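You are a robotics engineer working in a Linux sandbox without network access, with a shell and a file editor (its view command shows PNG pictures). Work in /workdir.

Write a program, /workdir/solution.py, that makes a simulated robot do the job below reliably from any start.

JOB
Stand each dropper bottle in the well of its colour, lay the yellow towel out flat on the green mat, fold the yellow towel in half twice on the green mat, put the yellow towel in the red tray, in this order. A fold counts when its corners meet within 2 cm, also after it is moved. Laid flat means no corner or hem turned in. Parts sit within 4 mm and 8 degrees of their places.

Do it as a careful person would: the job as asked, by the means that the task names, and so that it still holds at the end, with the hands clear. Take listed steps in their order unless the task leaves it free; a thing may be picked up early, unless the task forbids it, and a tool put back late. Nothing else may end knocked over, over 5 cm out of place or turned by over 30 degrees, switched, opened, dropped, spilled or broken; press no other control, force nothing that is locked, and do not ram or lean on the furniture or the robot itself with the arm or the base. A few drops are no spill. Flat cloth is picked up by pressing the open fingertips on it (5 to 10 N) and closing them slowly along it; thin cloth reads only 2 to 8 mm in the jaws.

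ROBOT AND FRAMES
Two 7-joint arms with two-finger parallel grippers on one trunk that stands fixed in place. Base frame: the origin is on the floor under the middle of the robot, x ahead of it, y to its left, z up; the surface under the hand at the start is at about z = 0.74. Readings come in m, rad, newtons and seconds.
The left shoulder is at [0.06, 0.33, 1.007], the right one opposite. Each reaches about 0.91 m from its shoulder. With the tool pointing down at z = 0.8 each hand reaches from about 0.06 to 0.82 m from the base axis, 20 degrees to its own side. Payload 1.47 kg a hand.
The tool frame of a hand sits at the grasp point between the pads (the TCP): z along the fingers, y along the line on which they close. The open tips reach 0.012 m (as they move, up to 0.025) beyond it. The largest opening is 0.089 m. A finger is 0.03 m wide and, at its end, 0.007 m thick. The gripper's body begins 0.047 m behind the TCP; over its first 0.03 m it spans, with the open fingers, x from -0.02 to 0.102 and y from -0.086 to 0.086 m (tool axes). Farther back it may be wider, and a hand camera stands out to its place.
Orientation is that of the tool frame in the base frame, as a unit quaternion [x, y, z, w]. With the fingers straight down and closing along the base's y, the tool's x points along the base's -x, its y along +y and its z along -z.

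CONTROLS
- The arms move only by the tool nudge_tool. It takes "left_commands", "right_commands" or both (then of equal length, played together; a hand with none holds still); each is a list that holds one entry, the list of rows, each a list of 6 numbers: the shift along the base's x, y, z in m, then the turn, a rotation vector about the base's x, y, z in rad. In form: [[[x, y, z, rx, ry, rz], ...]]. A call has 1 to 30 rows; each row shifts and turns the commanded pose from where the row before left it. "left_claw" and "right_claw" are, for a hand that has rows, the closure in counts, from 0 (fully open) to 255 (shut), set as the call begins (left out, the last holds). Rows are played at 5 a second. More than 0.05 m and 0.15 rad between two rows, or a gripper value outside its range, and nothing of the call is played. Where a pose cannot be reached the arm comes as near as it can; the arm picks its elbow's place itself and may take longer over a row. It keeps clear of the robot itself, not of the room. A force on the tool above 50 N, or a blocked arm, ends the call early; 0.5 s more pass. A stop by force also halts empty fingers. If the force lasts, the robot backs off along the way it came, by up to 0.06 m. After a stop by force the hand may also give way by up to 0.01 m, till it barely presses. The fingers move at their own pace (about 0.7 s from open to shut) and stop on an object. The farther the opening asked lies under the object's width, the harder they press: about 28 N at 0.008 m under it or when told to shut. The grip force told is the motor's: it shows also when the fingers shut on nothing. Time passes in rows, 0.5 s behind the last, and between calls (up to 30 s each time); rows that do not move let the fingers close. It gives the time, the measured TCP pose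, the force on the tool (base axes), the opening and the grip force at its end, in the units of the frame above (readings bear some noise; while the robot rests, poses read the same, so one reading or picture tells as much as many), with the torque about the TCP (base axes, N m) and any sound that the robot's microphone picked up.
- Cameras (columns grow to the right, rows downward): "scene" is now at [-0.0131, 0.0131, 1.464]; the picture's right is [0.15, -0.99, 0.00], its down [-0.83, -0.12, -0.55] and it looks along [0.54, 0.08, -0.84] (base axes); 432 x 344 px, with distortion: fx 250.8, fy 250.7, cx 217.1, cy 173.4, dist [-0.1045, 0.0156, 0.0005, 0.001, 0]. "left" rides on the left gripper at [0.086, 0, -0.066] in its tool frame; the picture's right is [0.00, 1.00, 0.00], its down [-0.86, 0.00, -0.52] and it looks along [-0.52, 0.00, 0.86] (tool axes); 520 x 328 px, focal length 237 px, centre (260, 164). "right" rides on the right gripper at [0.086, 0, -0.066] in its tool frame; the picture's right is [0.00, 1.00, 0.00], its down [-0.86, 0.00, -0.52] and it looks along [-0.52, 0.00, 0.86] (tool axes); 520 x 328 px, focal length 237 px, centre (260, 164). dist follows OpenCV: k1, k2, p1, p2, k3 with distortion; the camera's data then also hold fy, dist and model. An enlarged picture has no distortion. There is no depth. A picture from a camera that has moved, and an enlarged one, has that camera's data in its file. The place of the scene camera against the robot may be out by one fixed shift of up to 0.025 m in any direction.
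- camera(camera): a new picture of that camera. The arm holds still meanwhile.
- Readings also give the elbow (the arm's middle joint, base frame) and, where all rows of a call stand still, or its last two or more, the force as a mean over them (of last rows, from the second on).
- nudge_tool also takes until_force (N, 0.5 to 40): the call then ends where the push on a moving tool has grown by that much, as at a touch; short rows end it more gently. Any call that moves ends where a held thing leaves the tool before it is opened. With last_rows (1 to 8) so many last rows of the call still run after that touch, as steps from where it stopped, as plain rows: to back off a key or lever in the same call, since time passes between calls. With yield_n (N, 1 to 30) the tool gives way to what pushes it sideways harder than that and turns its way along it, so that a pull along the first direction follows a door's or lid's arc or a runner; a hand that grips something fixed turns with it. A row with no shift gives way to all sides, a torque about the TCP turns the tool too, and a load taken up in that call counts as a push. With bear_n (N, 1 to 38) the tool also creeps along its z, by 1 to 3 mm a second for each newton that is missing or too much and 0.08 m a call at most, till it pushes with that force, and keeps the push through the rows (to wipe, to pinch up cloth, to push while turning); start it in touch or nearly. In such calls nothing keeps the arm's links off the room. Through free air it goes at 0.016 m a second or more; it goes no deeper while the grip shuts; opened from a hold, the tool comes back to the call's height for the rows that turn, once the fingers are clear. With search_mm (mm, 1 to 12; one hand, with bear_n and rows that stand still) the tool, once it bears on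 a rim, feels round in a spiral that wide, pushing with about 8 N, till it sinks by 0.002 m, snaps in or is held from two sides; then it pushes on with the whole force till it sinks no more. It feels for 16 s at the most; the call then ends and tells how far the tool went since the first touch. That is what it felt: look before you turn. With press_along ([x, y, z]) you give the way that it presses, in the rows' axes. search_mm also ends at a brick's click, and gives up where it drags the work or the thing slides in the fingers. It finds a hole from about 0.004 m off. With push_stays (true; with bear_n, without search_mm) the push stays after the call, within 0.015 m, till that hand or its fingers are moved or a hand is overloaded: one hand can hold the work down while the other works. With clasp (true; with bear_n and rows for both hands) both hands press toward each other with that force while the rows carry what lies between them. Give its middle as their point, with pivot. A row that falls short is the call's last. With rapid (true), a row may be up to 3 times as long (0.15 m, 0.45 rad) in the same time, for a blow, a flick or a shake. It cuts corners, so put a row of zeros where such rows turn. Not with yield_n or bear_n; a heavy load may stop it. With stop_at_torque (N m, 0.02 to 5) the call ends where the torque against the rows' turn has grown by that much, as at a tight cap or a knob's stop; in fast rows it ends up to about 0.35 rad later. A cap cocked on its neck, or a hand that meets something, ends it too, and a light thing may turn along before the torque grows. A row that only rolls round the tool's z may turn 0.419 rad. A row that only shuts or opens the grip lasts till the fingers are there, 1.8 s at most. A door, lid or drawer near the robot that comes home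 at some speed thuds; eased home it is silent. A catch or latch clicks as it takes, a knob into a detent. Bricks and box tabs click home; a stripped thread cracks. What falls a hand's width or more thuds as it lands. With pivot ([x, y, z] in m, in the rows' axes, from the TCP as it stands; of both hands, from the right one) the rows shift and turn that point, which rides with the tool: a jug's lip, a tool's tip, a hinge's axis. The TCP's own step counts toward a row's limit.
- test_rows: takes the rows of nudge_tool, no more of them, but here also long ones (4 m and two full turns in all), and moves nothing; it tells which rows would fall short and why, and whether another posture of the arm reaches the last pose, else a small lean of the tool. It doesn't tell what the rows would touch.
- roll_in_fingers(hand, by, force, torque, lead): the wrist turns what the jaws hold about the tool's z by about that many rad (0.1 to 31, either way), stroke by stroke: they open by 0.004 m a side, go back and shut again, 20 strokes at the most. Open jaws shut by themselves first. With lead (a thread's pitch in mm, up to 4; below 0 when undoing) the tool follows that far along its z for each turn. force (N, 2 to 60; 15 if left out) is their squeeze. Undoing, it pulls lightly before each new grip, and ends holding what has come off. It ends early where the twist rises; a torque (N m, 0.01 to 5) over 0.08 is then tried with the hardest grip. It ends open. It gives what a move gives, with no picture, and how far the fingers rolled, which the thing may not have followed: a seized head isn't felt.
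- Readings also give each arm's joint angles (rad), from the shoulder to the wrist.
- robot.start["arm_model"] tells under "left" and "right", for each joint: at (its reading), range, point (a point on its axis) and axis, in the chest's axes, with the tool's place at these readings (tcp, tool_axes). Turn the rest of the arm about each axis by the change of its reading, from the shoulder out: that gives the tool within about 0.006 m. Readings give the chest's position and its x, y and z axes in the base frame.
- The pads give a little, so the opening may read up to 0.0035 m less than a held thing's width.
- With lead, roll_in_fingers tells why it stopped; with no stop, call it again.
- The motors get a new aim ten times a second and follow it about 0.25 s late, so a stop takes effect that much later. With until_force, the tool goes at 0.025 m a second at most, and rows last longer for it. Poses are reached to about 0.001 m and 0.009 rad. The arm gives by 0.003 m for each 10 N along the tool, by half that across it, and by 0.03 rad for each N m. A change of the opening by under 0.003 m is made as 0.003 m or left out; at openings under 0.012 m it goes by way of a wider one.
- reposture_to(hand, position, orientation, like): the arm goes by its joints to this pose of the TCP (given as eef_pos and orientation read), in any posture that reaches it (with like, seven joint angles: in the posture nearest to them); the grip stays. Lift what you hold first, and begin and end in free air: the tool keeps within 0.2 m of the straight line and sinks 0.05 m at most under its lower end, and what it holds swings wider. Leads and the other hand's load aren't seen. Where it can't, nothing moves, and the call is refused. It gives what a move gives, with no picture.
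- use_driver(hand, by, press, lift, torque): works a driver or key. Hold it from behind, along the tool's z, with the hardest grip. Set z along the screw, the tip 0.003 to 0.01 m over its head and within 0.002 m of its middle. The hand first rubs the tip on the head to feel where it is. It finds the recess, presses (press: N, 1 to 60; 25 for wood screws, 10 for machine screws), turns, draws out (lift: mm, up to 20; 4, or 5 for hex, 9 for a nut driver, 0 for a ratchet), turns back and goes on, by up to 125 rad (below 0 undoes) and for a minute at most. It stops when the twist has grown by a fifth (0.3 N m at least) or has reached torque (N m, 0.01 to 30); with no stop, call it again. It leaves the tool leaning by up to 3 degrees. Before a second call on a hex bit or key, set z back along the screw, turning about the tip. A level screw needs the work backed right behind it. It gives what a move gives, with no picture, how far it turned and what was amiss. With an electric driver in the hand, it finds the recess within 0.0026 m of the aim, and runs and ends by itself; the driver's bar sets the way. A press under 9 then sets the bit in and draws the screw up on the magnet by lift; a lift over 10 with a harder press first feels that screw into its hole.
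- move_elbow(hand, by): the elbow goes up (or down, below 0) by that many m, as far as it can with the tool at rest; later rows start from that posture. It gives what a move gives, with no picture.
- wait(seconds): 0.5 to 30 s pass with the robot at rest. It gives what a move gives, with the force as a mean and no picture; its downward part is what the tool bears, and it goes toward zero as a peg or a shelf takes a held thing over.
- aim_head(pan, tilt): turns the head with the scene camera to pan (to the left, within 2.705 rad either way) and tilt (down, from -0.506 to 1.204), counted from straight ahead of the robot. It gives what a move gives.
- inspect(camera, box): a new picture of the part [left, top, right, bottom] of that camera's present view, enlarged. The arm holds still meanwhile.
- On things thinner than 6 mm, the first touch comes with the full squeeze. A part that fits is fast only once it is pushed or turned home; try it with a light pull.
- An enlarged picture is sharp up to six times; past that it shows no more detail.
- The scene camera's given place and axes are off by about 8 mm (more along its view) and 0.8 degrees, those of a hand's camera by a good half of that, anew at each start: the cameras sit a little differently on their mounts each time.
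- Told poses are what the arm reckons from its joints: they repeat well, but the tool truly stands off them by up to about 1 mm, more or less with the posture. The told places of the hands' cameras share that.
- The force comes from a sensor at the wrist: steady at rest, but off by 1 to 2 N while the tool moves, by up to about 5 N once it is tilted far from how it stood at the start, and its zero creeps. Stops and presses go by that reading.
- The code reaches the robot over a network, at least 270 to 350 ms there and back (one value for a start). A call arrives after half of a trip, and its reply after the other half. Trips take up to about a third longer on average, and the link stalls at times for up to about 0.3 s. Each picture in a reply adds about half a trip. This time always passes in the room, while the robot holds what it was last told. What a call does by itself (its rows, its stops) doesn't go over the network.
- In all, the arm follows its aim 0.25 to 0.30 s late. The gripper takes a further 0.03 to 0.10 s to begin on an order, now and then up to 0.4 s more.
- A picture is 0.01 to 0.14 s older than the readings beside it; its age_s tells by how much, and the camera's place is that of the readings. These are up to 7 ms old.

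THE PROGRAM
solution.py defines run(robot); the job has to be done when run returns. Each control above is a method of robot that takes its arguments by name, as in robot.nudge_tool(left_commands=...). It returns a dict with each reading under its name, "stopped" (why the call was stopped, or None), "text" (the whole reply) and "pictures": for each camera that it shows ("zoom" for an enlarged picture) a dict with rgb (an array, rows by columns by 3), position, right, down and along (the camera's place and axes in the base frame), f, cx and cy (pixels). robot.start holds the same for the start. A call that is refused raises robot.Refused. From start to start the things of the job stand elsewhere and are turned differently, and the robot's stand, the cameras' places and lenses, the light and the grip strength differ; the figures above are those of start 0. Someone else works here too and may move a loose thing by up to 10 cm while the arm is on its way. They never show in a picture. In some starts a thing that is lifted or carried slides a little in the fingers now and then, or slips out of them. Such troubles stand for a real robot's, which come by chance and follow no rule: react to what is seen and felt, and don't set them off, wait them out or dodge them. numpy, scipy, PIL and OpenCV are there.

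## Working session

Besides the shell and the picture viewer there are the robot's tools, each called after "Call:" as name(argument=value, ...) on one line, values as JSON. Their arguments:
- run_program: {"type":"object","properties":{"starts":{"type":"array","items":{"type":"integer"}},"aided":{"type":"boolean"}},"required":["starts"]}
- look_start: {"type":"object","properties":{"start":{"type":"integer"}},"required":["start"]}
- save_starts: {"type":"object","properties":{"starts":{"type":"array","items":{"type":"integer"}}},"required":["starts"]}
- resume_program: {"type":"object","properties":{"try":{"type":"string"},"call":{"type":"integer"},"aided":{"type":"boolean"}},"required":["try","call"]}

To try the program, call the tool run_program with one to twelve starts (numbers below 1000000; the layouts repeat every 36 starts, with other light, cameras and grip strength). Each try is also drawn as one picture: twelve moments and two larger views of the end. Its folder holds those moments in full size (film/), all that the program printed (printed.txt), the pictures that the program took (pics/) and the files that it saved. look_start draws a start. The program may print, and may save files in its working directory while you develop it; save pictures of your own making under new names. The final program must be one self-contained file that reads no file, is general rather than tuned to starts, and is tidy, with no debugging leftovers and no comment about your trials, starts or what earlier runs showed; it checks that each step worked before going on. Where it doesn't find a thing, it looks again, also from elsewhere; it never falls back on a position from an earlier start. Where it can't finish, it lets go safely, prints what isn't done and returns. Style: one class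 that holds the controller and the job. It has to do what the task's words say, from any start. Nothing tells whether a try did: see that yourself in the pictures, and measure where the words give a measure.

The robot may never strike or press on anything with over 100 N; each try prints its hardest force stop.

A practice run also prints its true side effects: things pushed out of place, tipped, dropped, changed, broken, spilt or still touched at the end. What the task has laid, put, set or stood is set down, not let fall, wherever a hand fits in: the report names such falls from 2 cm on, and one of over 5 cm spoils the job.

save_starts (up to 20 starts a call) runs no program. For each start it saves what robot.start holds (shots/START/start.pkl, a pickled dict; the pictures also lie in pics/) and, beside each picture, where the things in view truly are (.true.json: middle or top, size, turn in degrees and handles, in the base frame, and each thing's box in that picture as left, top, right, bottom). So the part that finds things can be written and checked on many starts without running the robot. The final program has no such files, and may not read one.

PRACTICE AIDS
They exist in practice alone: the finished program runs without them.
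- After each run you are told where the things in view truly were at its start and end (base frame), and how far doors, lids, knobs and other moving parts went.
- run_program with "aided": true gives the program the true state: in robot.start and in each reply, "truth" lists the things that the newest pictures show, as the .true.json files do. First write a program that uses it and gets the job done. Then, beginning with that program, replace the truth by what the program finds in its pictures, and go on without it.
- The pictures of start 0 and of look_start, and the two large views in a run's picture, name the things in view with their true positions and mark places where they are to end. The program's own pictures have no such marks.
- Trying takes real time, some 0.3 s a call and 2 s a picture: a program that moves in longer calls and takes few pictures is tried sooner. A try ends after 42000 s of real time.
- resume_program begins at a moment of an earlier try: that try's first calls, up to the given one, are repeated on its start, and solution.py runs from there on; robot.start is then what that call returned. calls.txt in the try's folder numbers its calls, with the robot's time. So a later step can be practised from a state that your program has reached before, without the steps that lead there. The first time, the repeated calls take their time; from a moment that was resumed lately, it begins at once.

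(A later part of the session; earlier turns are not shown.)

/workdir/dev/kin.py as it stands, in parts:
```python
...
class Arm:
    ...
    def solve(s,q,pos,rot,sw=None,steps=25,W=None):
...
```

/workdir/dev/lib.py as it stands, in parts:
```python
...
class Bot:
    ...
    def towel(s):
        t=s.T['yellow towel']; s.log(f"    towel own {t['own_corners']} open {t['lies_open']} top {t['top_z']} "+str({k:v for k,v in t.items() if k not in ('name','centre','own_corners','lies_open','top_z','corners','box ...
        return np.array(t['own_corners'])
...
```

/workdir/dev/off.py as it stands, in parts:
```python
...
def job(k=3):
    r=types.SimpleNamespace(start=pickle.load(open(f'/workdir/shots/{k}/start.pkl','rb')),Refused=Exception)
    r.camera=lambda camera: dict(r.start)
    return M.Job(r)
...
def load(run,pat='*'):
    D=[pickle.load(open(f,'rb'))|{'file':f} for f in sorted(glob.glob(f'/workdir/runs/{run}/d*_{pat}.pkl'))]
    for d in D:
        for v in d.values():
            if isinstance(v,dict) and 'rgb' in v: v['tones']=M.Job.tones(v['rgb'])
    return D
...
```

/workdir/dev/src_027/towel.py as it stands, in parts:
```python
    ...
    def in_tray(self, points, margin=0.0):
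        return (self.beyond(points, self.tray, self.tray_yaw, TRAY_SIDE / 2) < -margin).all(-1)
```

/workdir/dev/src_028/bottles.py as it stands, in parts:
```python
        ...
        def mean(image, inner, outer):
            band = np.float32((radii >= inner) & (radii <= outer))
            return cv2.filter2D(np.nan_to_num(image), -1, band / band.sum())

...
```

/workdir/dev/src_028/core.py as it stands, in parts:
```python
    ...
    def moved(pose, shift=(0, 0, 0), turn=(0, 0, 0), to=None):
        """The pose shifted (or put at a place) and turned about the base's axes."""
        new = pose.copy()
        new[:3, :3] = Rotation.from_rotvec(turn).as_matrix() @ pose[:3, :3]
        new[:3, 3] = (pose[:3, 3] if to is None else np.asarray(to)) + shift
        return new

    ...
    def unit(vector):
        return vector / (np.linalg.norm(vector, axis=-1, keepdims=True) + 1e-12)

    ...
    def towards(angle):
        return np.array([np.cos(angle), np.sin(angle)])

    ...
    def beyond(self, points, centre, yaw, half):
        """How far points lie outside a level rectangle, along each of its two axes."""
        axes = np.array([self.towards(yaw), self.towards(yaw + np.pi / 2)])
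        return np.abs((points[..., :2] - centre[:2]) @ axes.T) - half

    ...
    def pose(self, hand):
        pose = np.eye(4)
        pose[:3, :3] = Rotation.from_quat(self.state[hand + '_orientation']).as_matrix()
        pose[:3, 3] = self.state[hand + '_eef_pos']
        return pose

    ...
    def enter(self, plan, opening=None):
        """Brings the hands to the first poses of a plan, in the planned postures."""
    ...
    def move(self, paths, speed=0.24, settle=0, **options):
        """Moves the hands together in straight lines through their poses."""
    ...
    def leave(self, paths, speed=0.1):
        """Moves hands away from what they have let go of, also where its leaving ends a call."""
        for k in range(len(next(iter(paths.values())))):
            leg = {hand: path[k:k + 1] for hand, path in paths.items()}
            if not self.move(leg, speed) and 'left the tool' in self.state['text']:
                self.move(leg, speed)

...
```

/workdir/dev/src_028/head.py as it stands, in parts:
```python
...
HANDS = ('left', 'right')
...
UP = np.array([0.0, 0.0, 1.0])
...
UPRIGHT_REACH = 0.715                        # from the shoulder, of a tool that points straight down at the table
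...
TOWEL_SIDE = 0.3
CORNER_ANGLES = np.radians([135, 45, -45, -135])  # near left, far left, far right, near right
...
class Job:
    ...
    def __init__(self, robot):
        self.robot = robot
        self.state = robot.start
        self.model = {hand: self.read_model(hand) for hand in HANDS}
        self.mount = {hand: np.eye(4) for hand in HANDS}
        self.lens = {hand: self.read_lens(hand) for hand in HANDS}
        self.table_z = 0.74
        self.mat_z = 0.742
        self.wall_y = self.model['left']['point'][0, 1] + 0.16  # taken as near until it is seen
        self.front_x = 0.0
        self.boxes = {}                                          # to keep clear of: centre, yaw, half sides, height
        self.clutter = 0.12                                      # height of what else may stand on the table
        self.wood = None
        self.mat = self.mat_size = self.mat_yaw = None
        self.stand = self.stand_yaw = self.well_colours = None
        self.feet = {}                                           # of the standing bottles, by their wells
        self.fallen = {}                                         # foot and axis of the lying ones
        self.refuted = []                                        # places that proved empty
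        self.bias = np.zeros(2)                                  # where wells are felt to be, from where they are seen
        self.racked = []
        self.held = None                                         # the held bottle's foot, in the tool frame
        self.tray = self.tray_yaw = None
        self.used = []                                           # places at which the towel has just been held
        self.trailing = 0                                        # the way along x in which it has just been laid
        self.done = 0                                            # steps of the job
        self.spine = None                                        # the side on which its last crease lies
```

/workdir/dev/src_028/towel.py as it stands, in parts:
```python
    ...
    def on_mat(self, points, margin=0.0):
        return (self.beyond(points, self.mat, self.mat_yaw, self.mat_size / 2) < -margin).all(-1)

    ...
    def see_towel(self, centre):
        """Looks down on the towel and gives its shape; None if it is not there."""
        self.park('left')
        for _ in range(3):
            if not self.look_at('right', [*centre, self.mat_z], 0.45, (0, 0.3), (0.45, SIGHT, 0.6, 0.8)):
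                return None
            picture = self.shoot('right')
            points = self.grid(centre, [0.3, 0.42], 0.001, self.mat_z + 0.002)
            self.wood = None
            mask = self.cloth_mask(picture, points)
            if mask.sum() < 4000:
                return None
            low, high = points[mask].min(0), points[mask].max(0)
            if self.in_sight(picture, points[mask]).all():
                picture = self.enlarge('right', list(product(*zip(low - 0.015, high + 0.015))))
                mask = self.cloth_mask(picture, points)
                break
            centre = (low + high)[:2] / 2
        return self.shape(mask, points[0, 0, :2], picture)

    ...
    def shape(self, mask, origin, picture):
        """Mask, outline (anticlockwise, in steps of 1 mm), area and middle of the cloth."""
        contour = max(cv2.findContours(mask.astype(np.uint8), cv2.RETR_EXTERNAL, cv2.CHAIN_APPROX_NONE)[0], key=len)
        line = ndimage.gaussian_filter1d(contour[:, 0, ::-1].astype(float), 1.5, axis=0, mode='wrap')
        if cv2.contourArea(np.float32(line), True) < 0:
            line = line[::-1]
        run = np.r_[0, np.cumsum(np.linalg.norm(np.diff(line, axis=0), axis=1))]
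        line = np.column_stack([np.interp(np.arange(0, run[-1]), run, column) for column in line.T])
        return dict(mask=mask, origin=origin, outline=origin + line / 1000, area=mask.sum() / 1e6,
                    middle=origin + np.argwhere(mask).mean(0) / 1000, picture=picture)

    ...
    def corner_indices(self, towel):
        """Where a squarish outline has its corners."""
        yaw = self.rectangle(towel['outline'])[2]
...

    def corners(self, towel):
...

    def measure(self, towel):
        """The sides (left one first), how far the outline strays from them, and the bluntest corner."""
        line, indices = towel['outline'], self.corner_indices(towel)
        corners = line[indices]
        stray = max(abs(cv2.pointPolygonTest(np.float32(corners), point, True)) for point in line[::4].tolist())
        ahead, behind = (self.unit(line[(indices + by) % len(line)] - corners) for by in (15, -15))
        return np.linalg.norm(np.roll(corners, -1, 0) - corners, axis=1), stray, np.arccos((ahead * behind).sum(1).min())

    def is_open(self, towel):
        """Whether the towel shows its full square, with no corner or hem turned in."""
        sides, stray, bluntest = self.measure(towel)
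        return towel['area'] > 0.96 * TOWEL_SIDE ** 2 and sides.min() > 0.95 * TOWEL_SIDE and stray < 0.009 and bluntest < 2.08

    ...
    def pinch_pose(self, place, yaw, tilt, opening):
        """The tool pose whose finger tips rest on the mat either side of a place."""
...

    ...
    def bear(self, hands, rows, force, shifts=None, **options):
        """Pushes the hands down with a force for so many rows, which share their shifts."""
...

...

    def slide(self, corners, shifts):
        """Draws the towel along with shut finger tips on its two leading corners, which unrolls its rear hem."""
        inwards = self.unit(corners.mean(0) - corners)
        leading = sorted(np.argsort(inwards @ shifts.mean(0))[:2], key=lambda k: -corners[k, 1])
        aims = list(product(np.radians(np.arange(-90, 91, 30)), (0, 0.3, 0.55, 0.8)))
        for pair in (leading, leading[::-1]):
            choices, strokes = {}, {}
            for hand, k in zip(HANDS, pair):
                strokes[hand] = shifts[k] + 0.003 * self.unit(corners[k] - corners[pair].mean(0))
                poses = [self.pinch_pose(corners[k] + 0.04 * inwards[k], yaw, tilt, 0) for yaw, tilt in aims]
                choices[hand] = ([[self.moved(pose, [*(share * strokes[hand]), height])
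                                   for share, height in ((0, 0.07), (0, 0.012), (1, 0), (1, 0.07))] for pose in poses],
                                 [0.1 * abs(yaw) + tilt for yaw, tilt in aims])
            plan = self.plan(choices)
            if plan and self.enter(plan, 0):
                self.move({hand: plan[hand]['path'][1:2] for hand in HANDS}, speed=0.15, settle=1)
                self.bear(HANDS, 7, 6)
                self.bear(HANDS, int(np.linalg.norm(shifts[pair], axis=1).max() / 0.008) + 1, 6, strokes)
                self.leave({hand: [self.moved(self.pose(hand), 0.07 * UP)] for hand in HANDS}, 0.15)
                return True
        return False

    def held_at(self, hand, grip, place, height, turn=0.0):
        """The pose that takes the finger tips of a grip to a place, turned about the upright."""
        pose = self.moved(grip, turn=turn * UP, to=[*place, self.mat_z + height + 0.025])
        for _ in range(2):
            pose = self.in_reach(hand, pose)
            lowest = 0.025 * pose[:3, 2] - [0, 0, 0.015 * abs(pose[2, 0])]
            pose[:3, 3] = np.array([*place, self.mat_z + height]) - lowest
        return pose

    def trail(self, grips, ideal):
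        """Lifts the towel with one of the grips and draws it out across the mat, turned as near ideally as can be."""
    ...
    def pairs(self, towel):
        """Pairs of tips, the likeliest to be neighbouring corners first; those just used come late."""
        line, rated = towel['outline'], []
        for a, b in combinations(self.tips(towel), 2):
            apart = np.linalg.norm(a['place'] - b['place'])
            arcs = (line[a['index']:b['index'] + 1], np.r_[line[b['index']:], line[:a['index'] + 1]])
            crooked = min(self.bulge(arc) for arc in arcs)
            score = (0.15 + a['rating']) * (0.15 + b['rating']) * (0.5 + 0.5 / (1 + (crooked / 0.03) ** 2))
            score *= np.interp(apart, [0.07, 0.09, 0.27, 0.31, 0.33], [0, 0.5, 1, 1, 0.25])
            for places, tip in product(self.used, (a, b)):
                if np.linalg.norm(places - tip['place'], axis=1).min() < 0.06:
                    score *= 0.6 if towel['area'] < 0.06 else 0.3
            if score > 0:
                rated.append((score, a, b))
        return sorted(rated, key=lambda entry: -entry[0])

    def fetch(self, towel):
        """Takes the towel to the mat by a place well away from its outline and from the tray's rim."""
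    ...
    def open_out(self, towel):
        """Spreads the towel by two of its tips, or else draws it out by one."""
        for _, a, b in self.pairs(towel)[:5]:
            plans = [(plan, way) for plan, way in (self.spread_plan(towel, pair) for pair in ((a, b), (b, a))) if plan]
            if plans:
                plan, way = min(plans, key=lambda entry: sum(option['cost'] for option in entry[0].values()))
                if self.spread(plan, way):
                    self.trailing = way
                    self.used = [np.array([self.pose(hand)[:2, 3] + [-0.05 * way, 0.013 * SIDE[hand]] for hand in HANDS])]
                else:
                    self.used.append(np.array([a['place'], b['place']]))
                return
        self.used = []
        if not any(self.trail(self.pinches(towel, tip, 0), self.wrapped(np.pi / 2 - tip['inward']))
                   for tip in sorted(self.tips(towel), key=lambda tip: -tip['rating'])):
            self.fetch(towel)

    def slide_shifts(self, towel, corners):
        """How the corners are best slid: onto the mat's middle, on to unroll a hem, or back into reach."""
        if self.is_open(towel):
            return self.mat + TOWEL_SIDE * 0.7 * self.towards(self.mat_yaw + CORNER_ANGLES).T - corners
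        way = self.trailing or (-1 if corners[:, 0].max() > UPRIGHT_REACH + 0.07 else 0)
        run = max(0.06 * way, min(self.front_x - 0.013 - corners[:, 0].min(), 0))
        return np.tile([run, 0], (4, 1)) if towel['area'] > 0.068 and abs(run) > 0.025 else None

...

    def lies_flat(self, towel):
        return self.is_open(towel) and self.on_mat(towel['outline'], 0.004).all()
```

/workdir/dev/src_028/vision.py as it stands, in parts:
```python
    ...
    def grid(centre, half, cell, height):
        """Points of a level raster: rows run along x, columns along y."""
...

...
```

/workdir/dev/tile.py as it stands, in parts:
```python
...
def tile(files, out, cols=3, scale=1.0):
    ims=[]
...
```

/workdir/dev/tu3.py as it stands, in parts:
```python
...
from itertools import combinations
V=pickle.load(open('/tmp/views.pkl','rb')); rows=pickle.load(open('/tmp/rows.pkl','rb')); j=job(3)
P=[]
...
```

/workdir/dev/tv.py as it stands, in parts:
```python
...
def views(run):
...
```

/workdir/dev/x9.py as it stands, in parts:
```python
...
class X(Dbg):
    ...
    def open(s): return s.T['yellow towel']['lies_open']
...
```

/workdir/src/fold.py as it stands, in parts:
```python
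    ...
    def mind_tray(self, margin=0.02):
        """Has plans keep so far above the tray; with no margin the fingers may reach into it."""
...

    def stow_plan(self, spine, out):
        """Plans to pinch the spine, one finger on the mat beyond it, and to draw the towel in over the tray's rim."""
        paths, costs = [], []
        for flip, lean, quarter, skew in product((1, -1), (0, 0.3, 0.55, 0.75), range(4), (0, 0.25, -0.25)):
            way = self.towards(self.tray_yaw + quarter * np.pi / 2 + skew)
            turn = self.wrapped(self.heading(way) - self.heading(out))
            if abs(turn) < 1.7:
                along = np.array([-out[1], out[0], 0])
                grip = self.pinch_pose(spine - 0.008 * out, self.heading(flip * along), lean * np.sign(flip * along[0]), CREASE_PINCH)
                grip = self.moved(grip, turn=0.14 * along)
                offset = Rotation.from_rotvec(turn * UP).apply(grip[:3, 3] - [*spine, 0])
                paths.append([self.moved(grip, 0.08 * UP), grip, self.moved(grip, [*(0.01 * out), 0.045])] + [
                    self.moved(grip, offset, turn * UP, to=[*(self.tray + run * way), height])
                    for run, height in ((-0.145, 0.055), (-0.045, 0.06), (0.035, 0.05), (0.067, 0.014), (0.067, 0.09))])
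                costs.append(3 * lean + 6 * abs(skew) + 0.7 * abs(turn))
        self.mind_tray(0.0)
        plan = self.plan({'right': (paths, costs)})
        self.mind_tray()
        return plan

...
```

```bash
cd /workdir/dev; python3 - <<'E'
from off import *
V=pickle.load(open('/tmp/views.pkl','rb')); j=job(3)
for v in V:
    t=v['towel']
    if t['area']<0.084: continue
    sd,st,bl=j.measure(t); c=j.corners(t); line=t['outline']; idx=j.corner_indices(t); C=v['C']; miss=[]
    for k in idx:
        ls=[]
        for s in (1,-1):
            p=line[(k+s*np.arange(16,45))%len(line)]; m=p.mean(0); d=np.linalg.svd(p-m)[2][0]; n=np.array([-d[1],d[0]]); ls.append((n,n@m))
        x=np.linalg.solve([l[0] for l in ls],[l[1] for l in ls]); miss.append(np.linalg.norm(line-x,axis=1).min())
    o=[np.linalg.norm(C[:,:2]-p,axis=1).argmin() for p in c]
    ts=np.linalg.norm(C[o]-np.roll(C[o],-1,0),axis=1)
    print(v['run'][1:].replace('_start','_'),v['n'],v['open'],f"A{t['area']*1e4:.0f} side {sd.min()*1000:.0f}/{ts.min()*1000:.0f} diag {np.linalg.norm(c[:2]-c[2:],axis=1).min()*1000:.0f} s{st*1000:.0f} b{bl:.2f} miss {max(miss)*1000:.0f} off {np.linalg.norm(C[o,:2]-c,axis=1).max()*1000:.0f} z {(C[:,2].max()-.742)*1000:.0f}", 'OPEN' if j.is_open(t) else '')
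E
```

```text
26_10 150 0.97 A840 side 273/269 diag 397 s29 b2.28 miss 42 off 15 z 1 
26_2 148 0.98 A866 side 285/283 diag 404 s8 b2.05 miss 5 off 6 z 19 
27_0 171 0.98 A859 side 277/279 diag 407 s6 b1.87 miss 5 off 2 z 6 
27_0 219 0.99 A879 side 290/289 diag 412 s5 b1.88 miss 4 off 3 z 6 OPEN
27_0 264 0.99 A874 side 289/290 diag 408 s5 b1.89 miss 4 off 3 z 5 OPEN
27_17 164 0.99 A864 side 289/289 diag 411 s7 b1.88 miss 6 off 3 z 6 OPEN
27_17 210 1.0 A886 side 291/293 diag 414 s3 b1.81 miss 3 off 3 z 6 OPEN
27_17 256 0.99 A875 side 291/292 diag 409 s5 b1.85 miss 4 off 4 z 5 OPEN
27_24 126 0.97 A856 side 286/287 diag 405 s6 b1.81 miss 5 off 2 z 4 
27_24 173 1.0 A878 side 290/293 diag 413 s3 b1.87 miss 3 off 2 z 6 OPEN
27_24 222 1.0 A885 side 293/296 diag 415 s3 b1.79 miss 3 off 2 z 6 OPEN
27_9 164 0.96 A842 side 279/280 diag 405 s16 b1.98 miss 6 off 2 z 5 
27_9 176 0.99 A879 side 290/291 diag 411 s5 b1.89 miss 5 off 2 z 5 OPEN
27_9 221 1.0 A878 side 287/289 diag 410 s6 b1.97 miss 7 off 3 z 3 OPEN
27_9 259 0.97 A857 side 279/278 diag 407 s20 b1.96 miss 6 off 2 z 4 
27_9 271 1.0 A885 side 291/291 diag 412 s4 b1.94 miss 6 off 2 z 4 OPEN
28_0 220 0.98 A861 side 277/264 diag 401 s11 b2.49 miss 11 off 15 z 13 
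28_0 308 0.99 A883 side 287/283 diag 410 s4 b2.06 miss 6 off 7 z 14 OPEN
28_1 129 1.0 A890 side 292/293 diag 415 s5 b1.93 miss 5 off 1 z 5 OPEN
28_1 141 0.99 A882 side 291/293 diag 412 s7 b1.94 miss 5 off 2 z 5 OPEN
28_17 294 0.98 A870 side 279/276 diag 404 s8 b2.08 miss 6 off 3 z 8 
28_17 308 0.97 A864 side 284/285 diag 406 s8 b1.99 miss 6 off 4 z 3 
28_17 354 0.98 A872 side 287/288 diag 410 s5 b1.93 miss 4 off 4 z 3 OPEN
28_17 367 1.0 A884 side 291/293 diag 412 s5 b1.98 miss 6 off 5 z 7 OPEN
28_18 191 0.94 A841 side 280/282 diag 401 s15 b1.81 miss 5 off 3 z 6 
28_18 204 0.99 A873 side 289/292 diag 410 s4 b1.87 miss 5 off 3 z 2 OPEN
28_18 217 0.99 A878 side 289/291 diag 412 s3 b1.82 miss 5 off 3 z 2 OPEN
28_22 260 0.97 A862 side 285/280 diag 404 s6 b2.17 miss 7 off 6 z 19 
28_22 306 0.99 A878 side 289/290 diag 410 s4 b2.01 miss 5 off 3 z 8 OPEN
28_24 164 0.95 A843 side 265/251 diag 397 s7 b1.87 miss 5 off 17 z 12 
28_24 209 0.97 A846 side 257/259 diag 396 s10 b1.84 miss 3 off 2 z 8 
28_24 252 0.97 A857 side 274/277 diag 404 s7 b1.86 miss 4 off 3 z 13 
28_24 296 0.97 A852 side 262/263 diag 397 s9 b1.90 miss 3 off 3 z 13 
28_24 387 1.0 A874 side 287/288 diag 410 s5 b1.86 miss 5 off 2 z 14 OPEN
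28_24 400 1.0 A882 side 290/292 diag 414 s3 b1.83 miss 3 off 3 z 13 OPEN
28_3 312 0.98 A863 side 284/280 diag 400 s6 b2.41 miss 10 off 7 z 11 
28_3 362 1.0 A891 side 289/285 diag 411 s9 b2.55 miss 11 off 6 z 11 
28_4 169 0.97 A858 side 277/279 diag 395 s12 b2.02 miss 4 off 2 z 1 
28_4 184 0.98 A865 side 286/288 diag 402 s9 b2.05 miss 5 off 3 z 1 OPEN
28_4 197 0.98 A872 side 284/286 diag 404 s10 b2.01 miss 4 off 3 z 1 
28_4 210 0.98 A875 side 286/288 diag 406 s8 b2.07 miss 5 off 4 z 1 OPEN
28_4 222 0.98 A877 side 287/289 diag 407 s10 b2.04 miss 5 off 2 z 1 
28_4 234 0.98 A876 side 287/288 diag 406 s7 b2.10 miss 5 off 4 z 1 
28_4 280 0.99 A876 side 280/281 diag 402 s15 b2.15 miss 6 off 11 z 3 
28_4 326 0.99 A881 side 287/284 diag 406 s8 b2.42 miss 8 off 7 z 1 
28_4 339 1.0 A886 side 281/286 diag 407 s13 b2.48 miss 10 off 5 z 1 
28_4 382 0.96 A846 side 254/255 diag 384 s12 b2.49 miss 10 off 8 z 2 
28_4 428 0.99 A880 side 288/289 diag 411 s5 b1.98 miss 6 off 2 z 1 OPEN
```

```bash
cd /workdir; python3 - <<'E'
def sub(p,a,b,n=1):
    s=open(p).read(); assert s.count(a)>=1,(p,a[:60]); assert n!=1 or s.count(a)==1,(p,a[:60],s.count(a)); open(p,'w').write(s.replace(a,b))
T='src/towel.py'; F='src/fold.py'; H='src/head.py'; L='src/tail.py'
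sub(T,"points = self.grid(centre, [0.3, 0.42], 0.001, self.mat_z + 0.002)","points = self.grid(centre, [0.3, 0.42], 0.001, self.mat_z + (0.006 if self.done > 2 else 0.002))")
sub(T,"return self.shape(mask, points[0, 0, :2], picture)","return self.shape(mask, points[0, 0], picture)")
sub(T,'''        return dict(mask=mask, origin=origin, outline=origin + line / 1000, area=mask.sum() / 1e6,
                    middle=origin + np.argwhere(mask).mean(0) / 1000, picture=picture)''','''        return dict(mask=mask, origin=origin[:2], height=origin[2], outline=origin[:2] + line / 1000, area=mask.sum() / 1e6,
                    middle=origin[:2] + np.argwhere(mask).mean(0) / 1000, picture=picture)''')
sub(T,'''how far the outline strays from them, and the bluntest corner."""''','''how far the outline strays from them, and the corners' angles."""''')
sub(T,"stray, np.arccos((ahead * behind).sum(1).min())","stray, np.arccos((ahead * behind).sum(1))")
sub(T,'''        """Whether the towel shows its full square, with no corner or hem turned in."""
        sides, stray, bluntest = self.measure(towel)
        return towel['area'] > 0.96 * TOWEL_SIDE ** 2 and sides.min() > 0.95 * TOWEL_SIDE and stray < 0.009 and bluntest < 2.08''',
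'''        """Whether the towel shows its full square, with no corner or hem turned in; waves that outlast ironing pass."""
        sides, stray, angles = self.measure(towel)
        shortest, waviest, bluntest = (0.945, 0.012, 2.12) if self.touches > 2 else (0.96, 0.008, 2.0)
        return (towel['area'] > 0.96 * TOWEL_SIDE ** 2 and sides.min() > shortest * TOWEL_SIDE
                and stray < waviest and angles.max() < bluntest)''')
s=open(T).read()
a=s.index("    def slide(self, corners, shifts):"); b=s.index("    def held_at(")
s=s[:a]+'''    def poise(self, places, strokes):
        """Holds both hands' shut finger tips just over places from which they can stroke; gives their paths."""
        aims, choices = list(product(np.radians(np.arange(-90, 91, 30)), (0, 0.3, 0.55, 0.8))), {}
        for hand, place, stroke in zip(HANDS, places, strokes):
            poses = [self.pinch_pose(place, yaw, tilt, 0) for yaw, tilt in aims]
            choices[hand] = ([[self.moved(pose, [*(share * stroke), height])
                               for share, height in ((0, 0.07), (0, 0.012), (1, 0), (1, 0.07))] for pose in poses],
                             [0.1 * abs(yaw) + tilt for yaw, tilt in aims])
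        plan = self.plan(choices)
        if plan and self.enter(plan, 0) and self.move({hand: plan[hand]['path'][1:2] for hand in HANDS}, speed=0.15, settle=1):
            return {hand: plan[hand]['path'] for hand in HANDS}
        return None

    def stroke(self, strokes, force):
        """Presses the hands down, draws each along its stroke, and lifts them off."""
        self.bear(strokes, 7, force)
        self.bear(strokes, int(max(map(np.linalg.norm, strokes.values())) / 0.008) + 1, force, strokes)
        self.leave({hand: [self.moved(self.pose(hand), 0.04 * UP)] for hand in strokes}, 0.15)

    def slide(self, corners, shifts):
        """Draws the towel along with shut finger tips on its two leading corners, which unrolls its rear hem."""
        inwards = self.unit(corners.mean(0) - corners)
        leading = sorted(np.argsort(inwards @ shifts.mean(0))[:2], key=lambda k: -corners[k, 1])
        for pair in (leading, leading[::-1]):
            strokes = shifts[pair] + 0.003 * self.unit(corners[pair] - corners[pair].mean(0))
            if self.poise(corners[pair] + 0.04 * inwards[pair], strokes):
                self.stroke(dict(zip(HANDS, strokes)), 6)
                return True
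        return False

    def iron(self, towel):
        """Pins either end of the worse diagonal in turn and strokes out over the other, to undo pleats and curls."""
        corners, angles = self.corners(towel), self.measure(towel)[2]
        lacks = 1.39 * TOWEL_SIDE - np.linalg.norm(corners[:2] - corners[2:], axis=1)
        k = np.argmax(lacks + 0.04 * np.maximum(angles[:2], angles[2:]))
        ends = corners[[k, k + 2]]
        outs = self.unit(ends - ends[::-1])
        strokes = outs * (0.045 + np.clip(lacks[k], 0, 0.025))
        paths = self.poise(ends - 0.033 * outs, strokes)
        if paths:
            for hand, other, stroke in zip(HANDS, HANDS[::-1], strokes):
                self.bear([other], 8, 12, push_stays=True)
                self.stroke({hand: stroke}, 5)
                if hand == 'left':
                    self.move({hand: [self.moved(paths[hand][1], 0.02 * UP), paths[hand][1]],
                               other: [self.moved(paths[other][1], 0.02 * UP), paths[other][1]]}, speed=0.15)
            self.leave({'left': [self.moved(self.pose('left'), 0.04 * UP)]}, 0.15)
        return bool(paths)

'''+s[b:]
a=s.index("    def slide_shifts(self"); b=s.index("    def lies_flat(")
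s=s[:a]+'''    def touch_up(self, towel):
        """Slides a towel that is all but flat onto the mat's middle, or irons it there; False if neither can be done."""
        corners = self.corners(towel)
        self.touches += 1
        if self.on_mat(towel['outline'], 0.004).all():
            return self.iron(towel)
        return self.slide(corners, self.mat + TOWEL_SIDE * 0.7 * self.towards(self.mat_yaw + CORNER_ANGLES).T - corners)

    def draw_on(self, towel, way):
        """Slides a towel that is mostly open along x, short of the table's front; False if there is no room."""
        corners = self.corners(towel)
        run = max(0.06 * way, min(self.front_x - 0.013 - corners[:, 0].min(), 0))
        slid = towel['area'] > 0.068 and abs(run) > 0.025 and self.slide(corners, np.tile([run, 0], (4, 1)))
        self.used = [places + [run * slid, 0] for places in self.used]
        return slid

    def flatten(self, towel):
        """One go at getting the towel flat and onto the middle of the mat."""
        way, self.trailing = self.trailing, 0
        beyond_reach = towel['outline'][:, 0].max() > UPRIGHT_REACH + 0.07
        if not (way and not self.is_open(towel) and self.draw_on(towel, way)
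                or towel['area'] > 0.082 and self.touches < 4 + self.is_open(towel) * 2 and self.touch_up(towel)
                or beyond_reach and self.draw_on(towel, -1)):
            self.touches = 0
            self.open_out(towel)
        return self.mat - [0.02, 0.01]

'''+s[b:]
open(T,'w').write(s)
sub(T,'''            score *= np.interp(apart, [0.07, 0.09, 0.27, 0.31, 0.33], [0, 0.5, 1, 1, 0.25])
            for places, tip in product(self.used, (a, b)):
                if np.linalg.norm(places - tip['place'], axis=1).min() < 0.06:
                    score *= 0.6 if towel['area'] < 0.06 else 0.3
''','''            score *= np.interp(apart, [0.07, 0.09, 0.27, 0.31, 0.33], [0, 0.5, 1, 1, 0.25 if towel['area'] > 0.035 else 1])
            for places in self.used:
                again = sum(np.linalg.norm(places - tip['place'], axis=1).min() < 0.06 for tip in (a, b))
                score *= (1, 0.6 if towel['area'] < 0.06 else 0.3, 0.1)[again]
''')
sub(T,"            self.mind_tray(0.0)\n        self.trail(","            self.mind_tray(-0.012)\n        self.trail(")
sub(T,'''        """Spreads the towel by two of its tips, or else draws it out by one."""
''','''        """Spreads the towel by two of its tips, or else draws it out by one."""
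        if self.in_tray(towel['middle']):
            return self.fetch(towel)
''')
sub(H,'''        self.done = 0   ''','''        self.touches = 0                                         # how often it has been touched up since
        self.swatches = []                                       # its pattern at each corner
        self.done = 0   ''')
sub(F,'''    def stow_plan(self, spine, out):''','''    def in_tray(self, places, margin=0.0):
        return self.tray is not None and (self.beyond(places, *self.boxes['tray'][:3]) < margin).all()

    def stow_plan(self, spine, out):''')
E
grep -n "def is_quartered" -A5 src/fold.py
```

```text
125:    def is_quartered(self, towel):
126-        sides, stray, _ = self.measure(towel)
127-        return np.abs(sides - 0.15).max() < 0.018 and stray < 0.01
128-
129-    # --------------------------------------------------------------- the tray
130-
```

```bash
cd /workdir; ls; ls src dev runs | head -150; wc -l src/*
```

```text
dev
m0.png
m1.png
pics
runs
shots
solution.py
src
start0
v.png
dev:
a.png
build.py
cal.py
dbg.py
e1.py
e2.py
e3.py
fake.py
g.py
geo.py
gv.py
kin.py
lg.sh
lib.py
m0.png
m1.png
m2.png
montage.py
off.py
ov.py
src_026
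src_027
src_028
t.py
t1.py
t2.py
tb.py
tc.py
tf.py
ti.py
tile.py
tl.py
tm.py
tp.py
tq.py
tq2.py
tt.py
tu.py
tu2.py
tu3.py
tv.py
tw.py
tx.py
ty.py
tz.py
v.png
x1.py
x10.py
x2.py
x3.py
x4.py
x5.py
x6.py
x7.py
x8.py
x9.py

runs:
003_start0
004_start0
004_start11
004_start3
004_start9
005_start0
005_start11
005_start18
005_start3
005_start9
006_start0
006_start11
006_start18
006_start3
007_start1
007_start18
007_start23
007_start5
007_start6
008_start11
008_start18
008_start23
008_start3
008_start5
008_start6
009_start6
010_start6
011_start6
012_start6
013_start6
014_start6
015_start6
016_start6
017_start6
018_start6
019_start6
020_start6
021_start6
022_start6
023_start6
024_start6
025_start6
026_start10
026_start12
026_start14
026_start16
026_start17
026_start18
026_start2
026_start23
026_start4
026_start5
026_start7
026_start8
027_start0
027_start1
027_start13
027_start14
027_start17
027_start18
027_start21
027_start24
027_start3
027_start4
027_start5
027_start9
028_start0
028_start1
028_start13
028_start17
028_start18
028_start21
028_start22
028_start24
028_start3
028_start30
028_start4
028_start5

src:
bottles.py
core.py
fold.py
head.py
survey.py
tail.py
towel.py
vision.py
   476 src/bottles.py
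   367 src/core.py
   202 src/fold.py
    92 src/head.py
   123 src/survey.py
    43 src/tail.py
   425 src/towel.py
    89 src/vision.py
  1817 total
```

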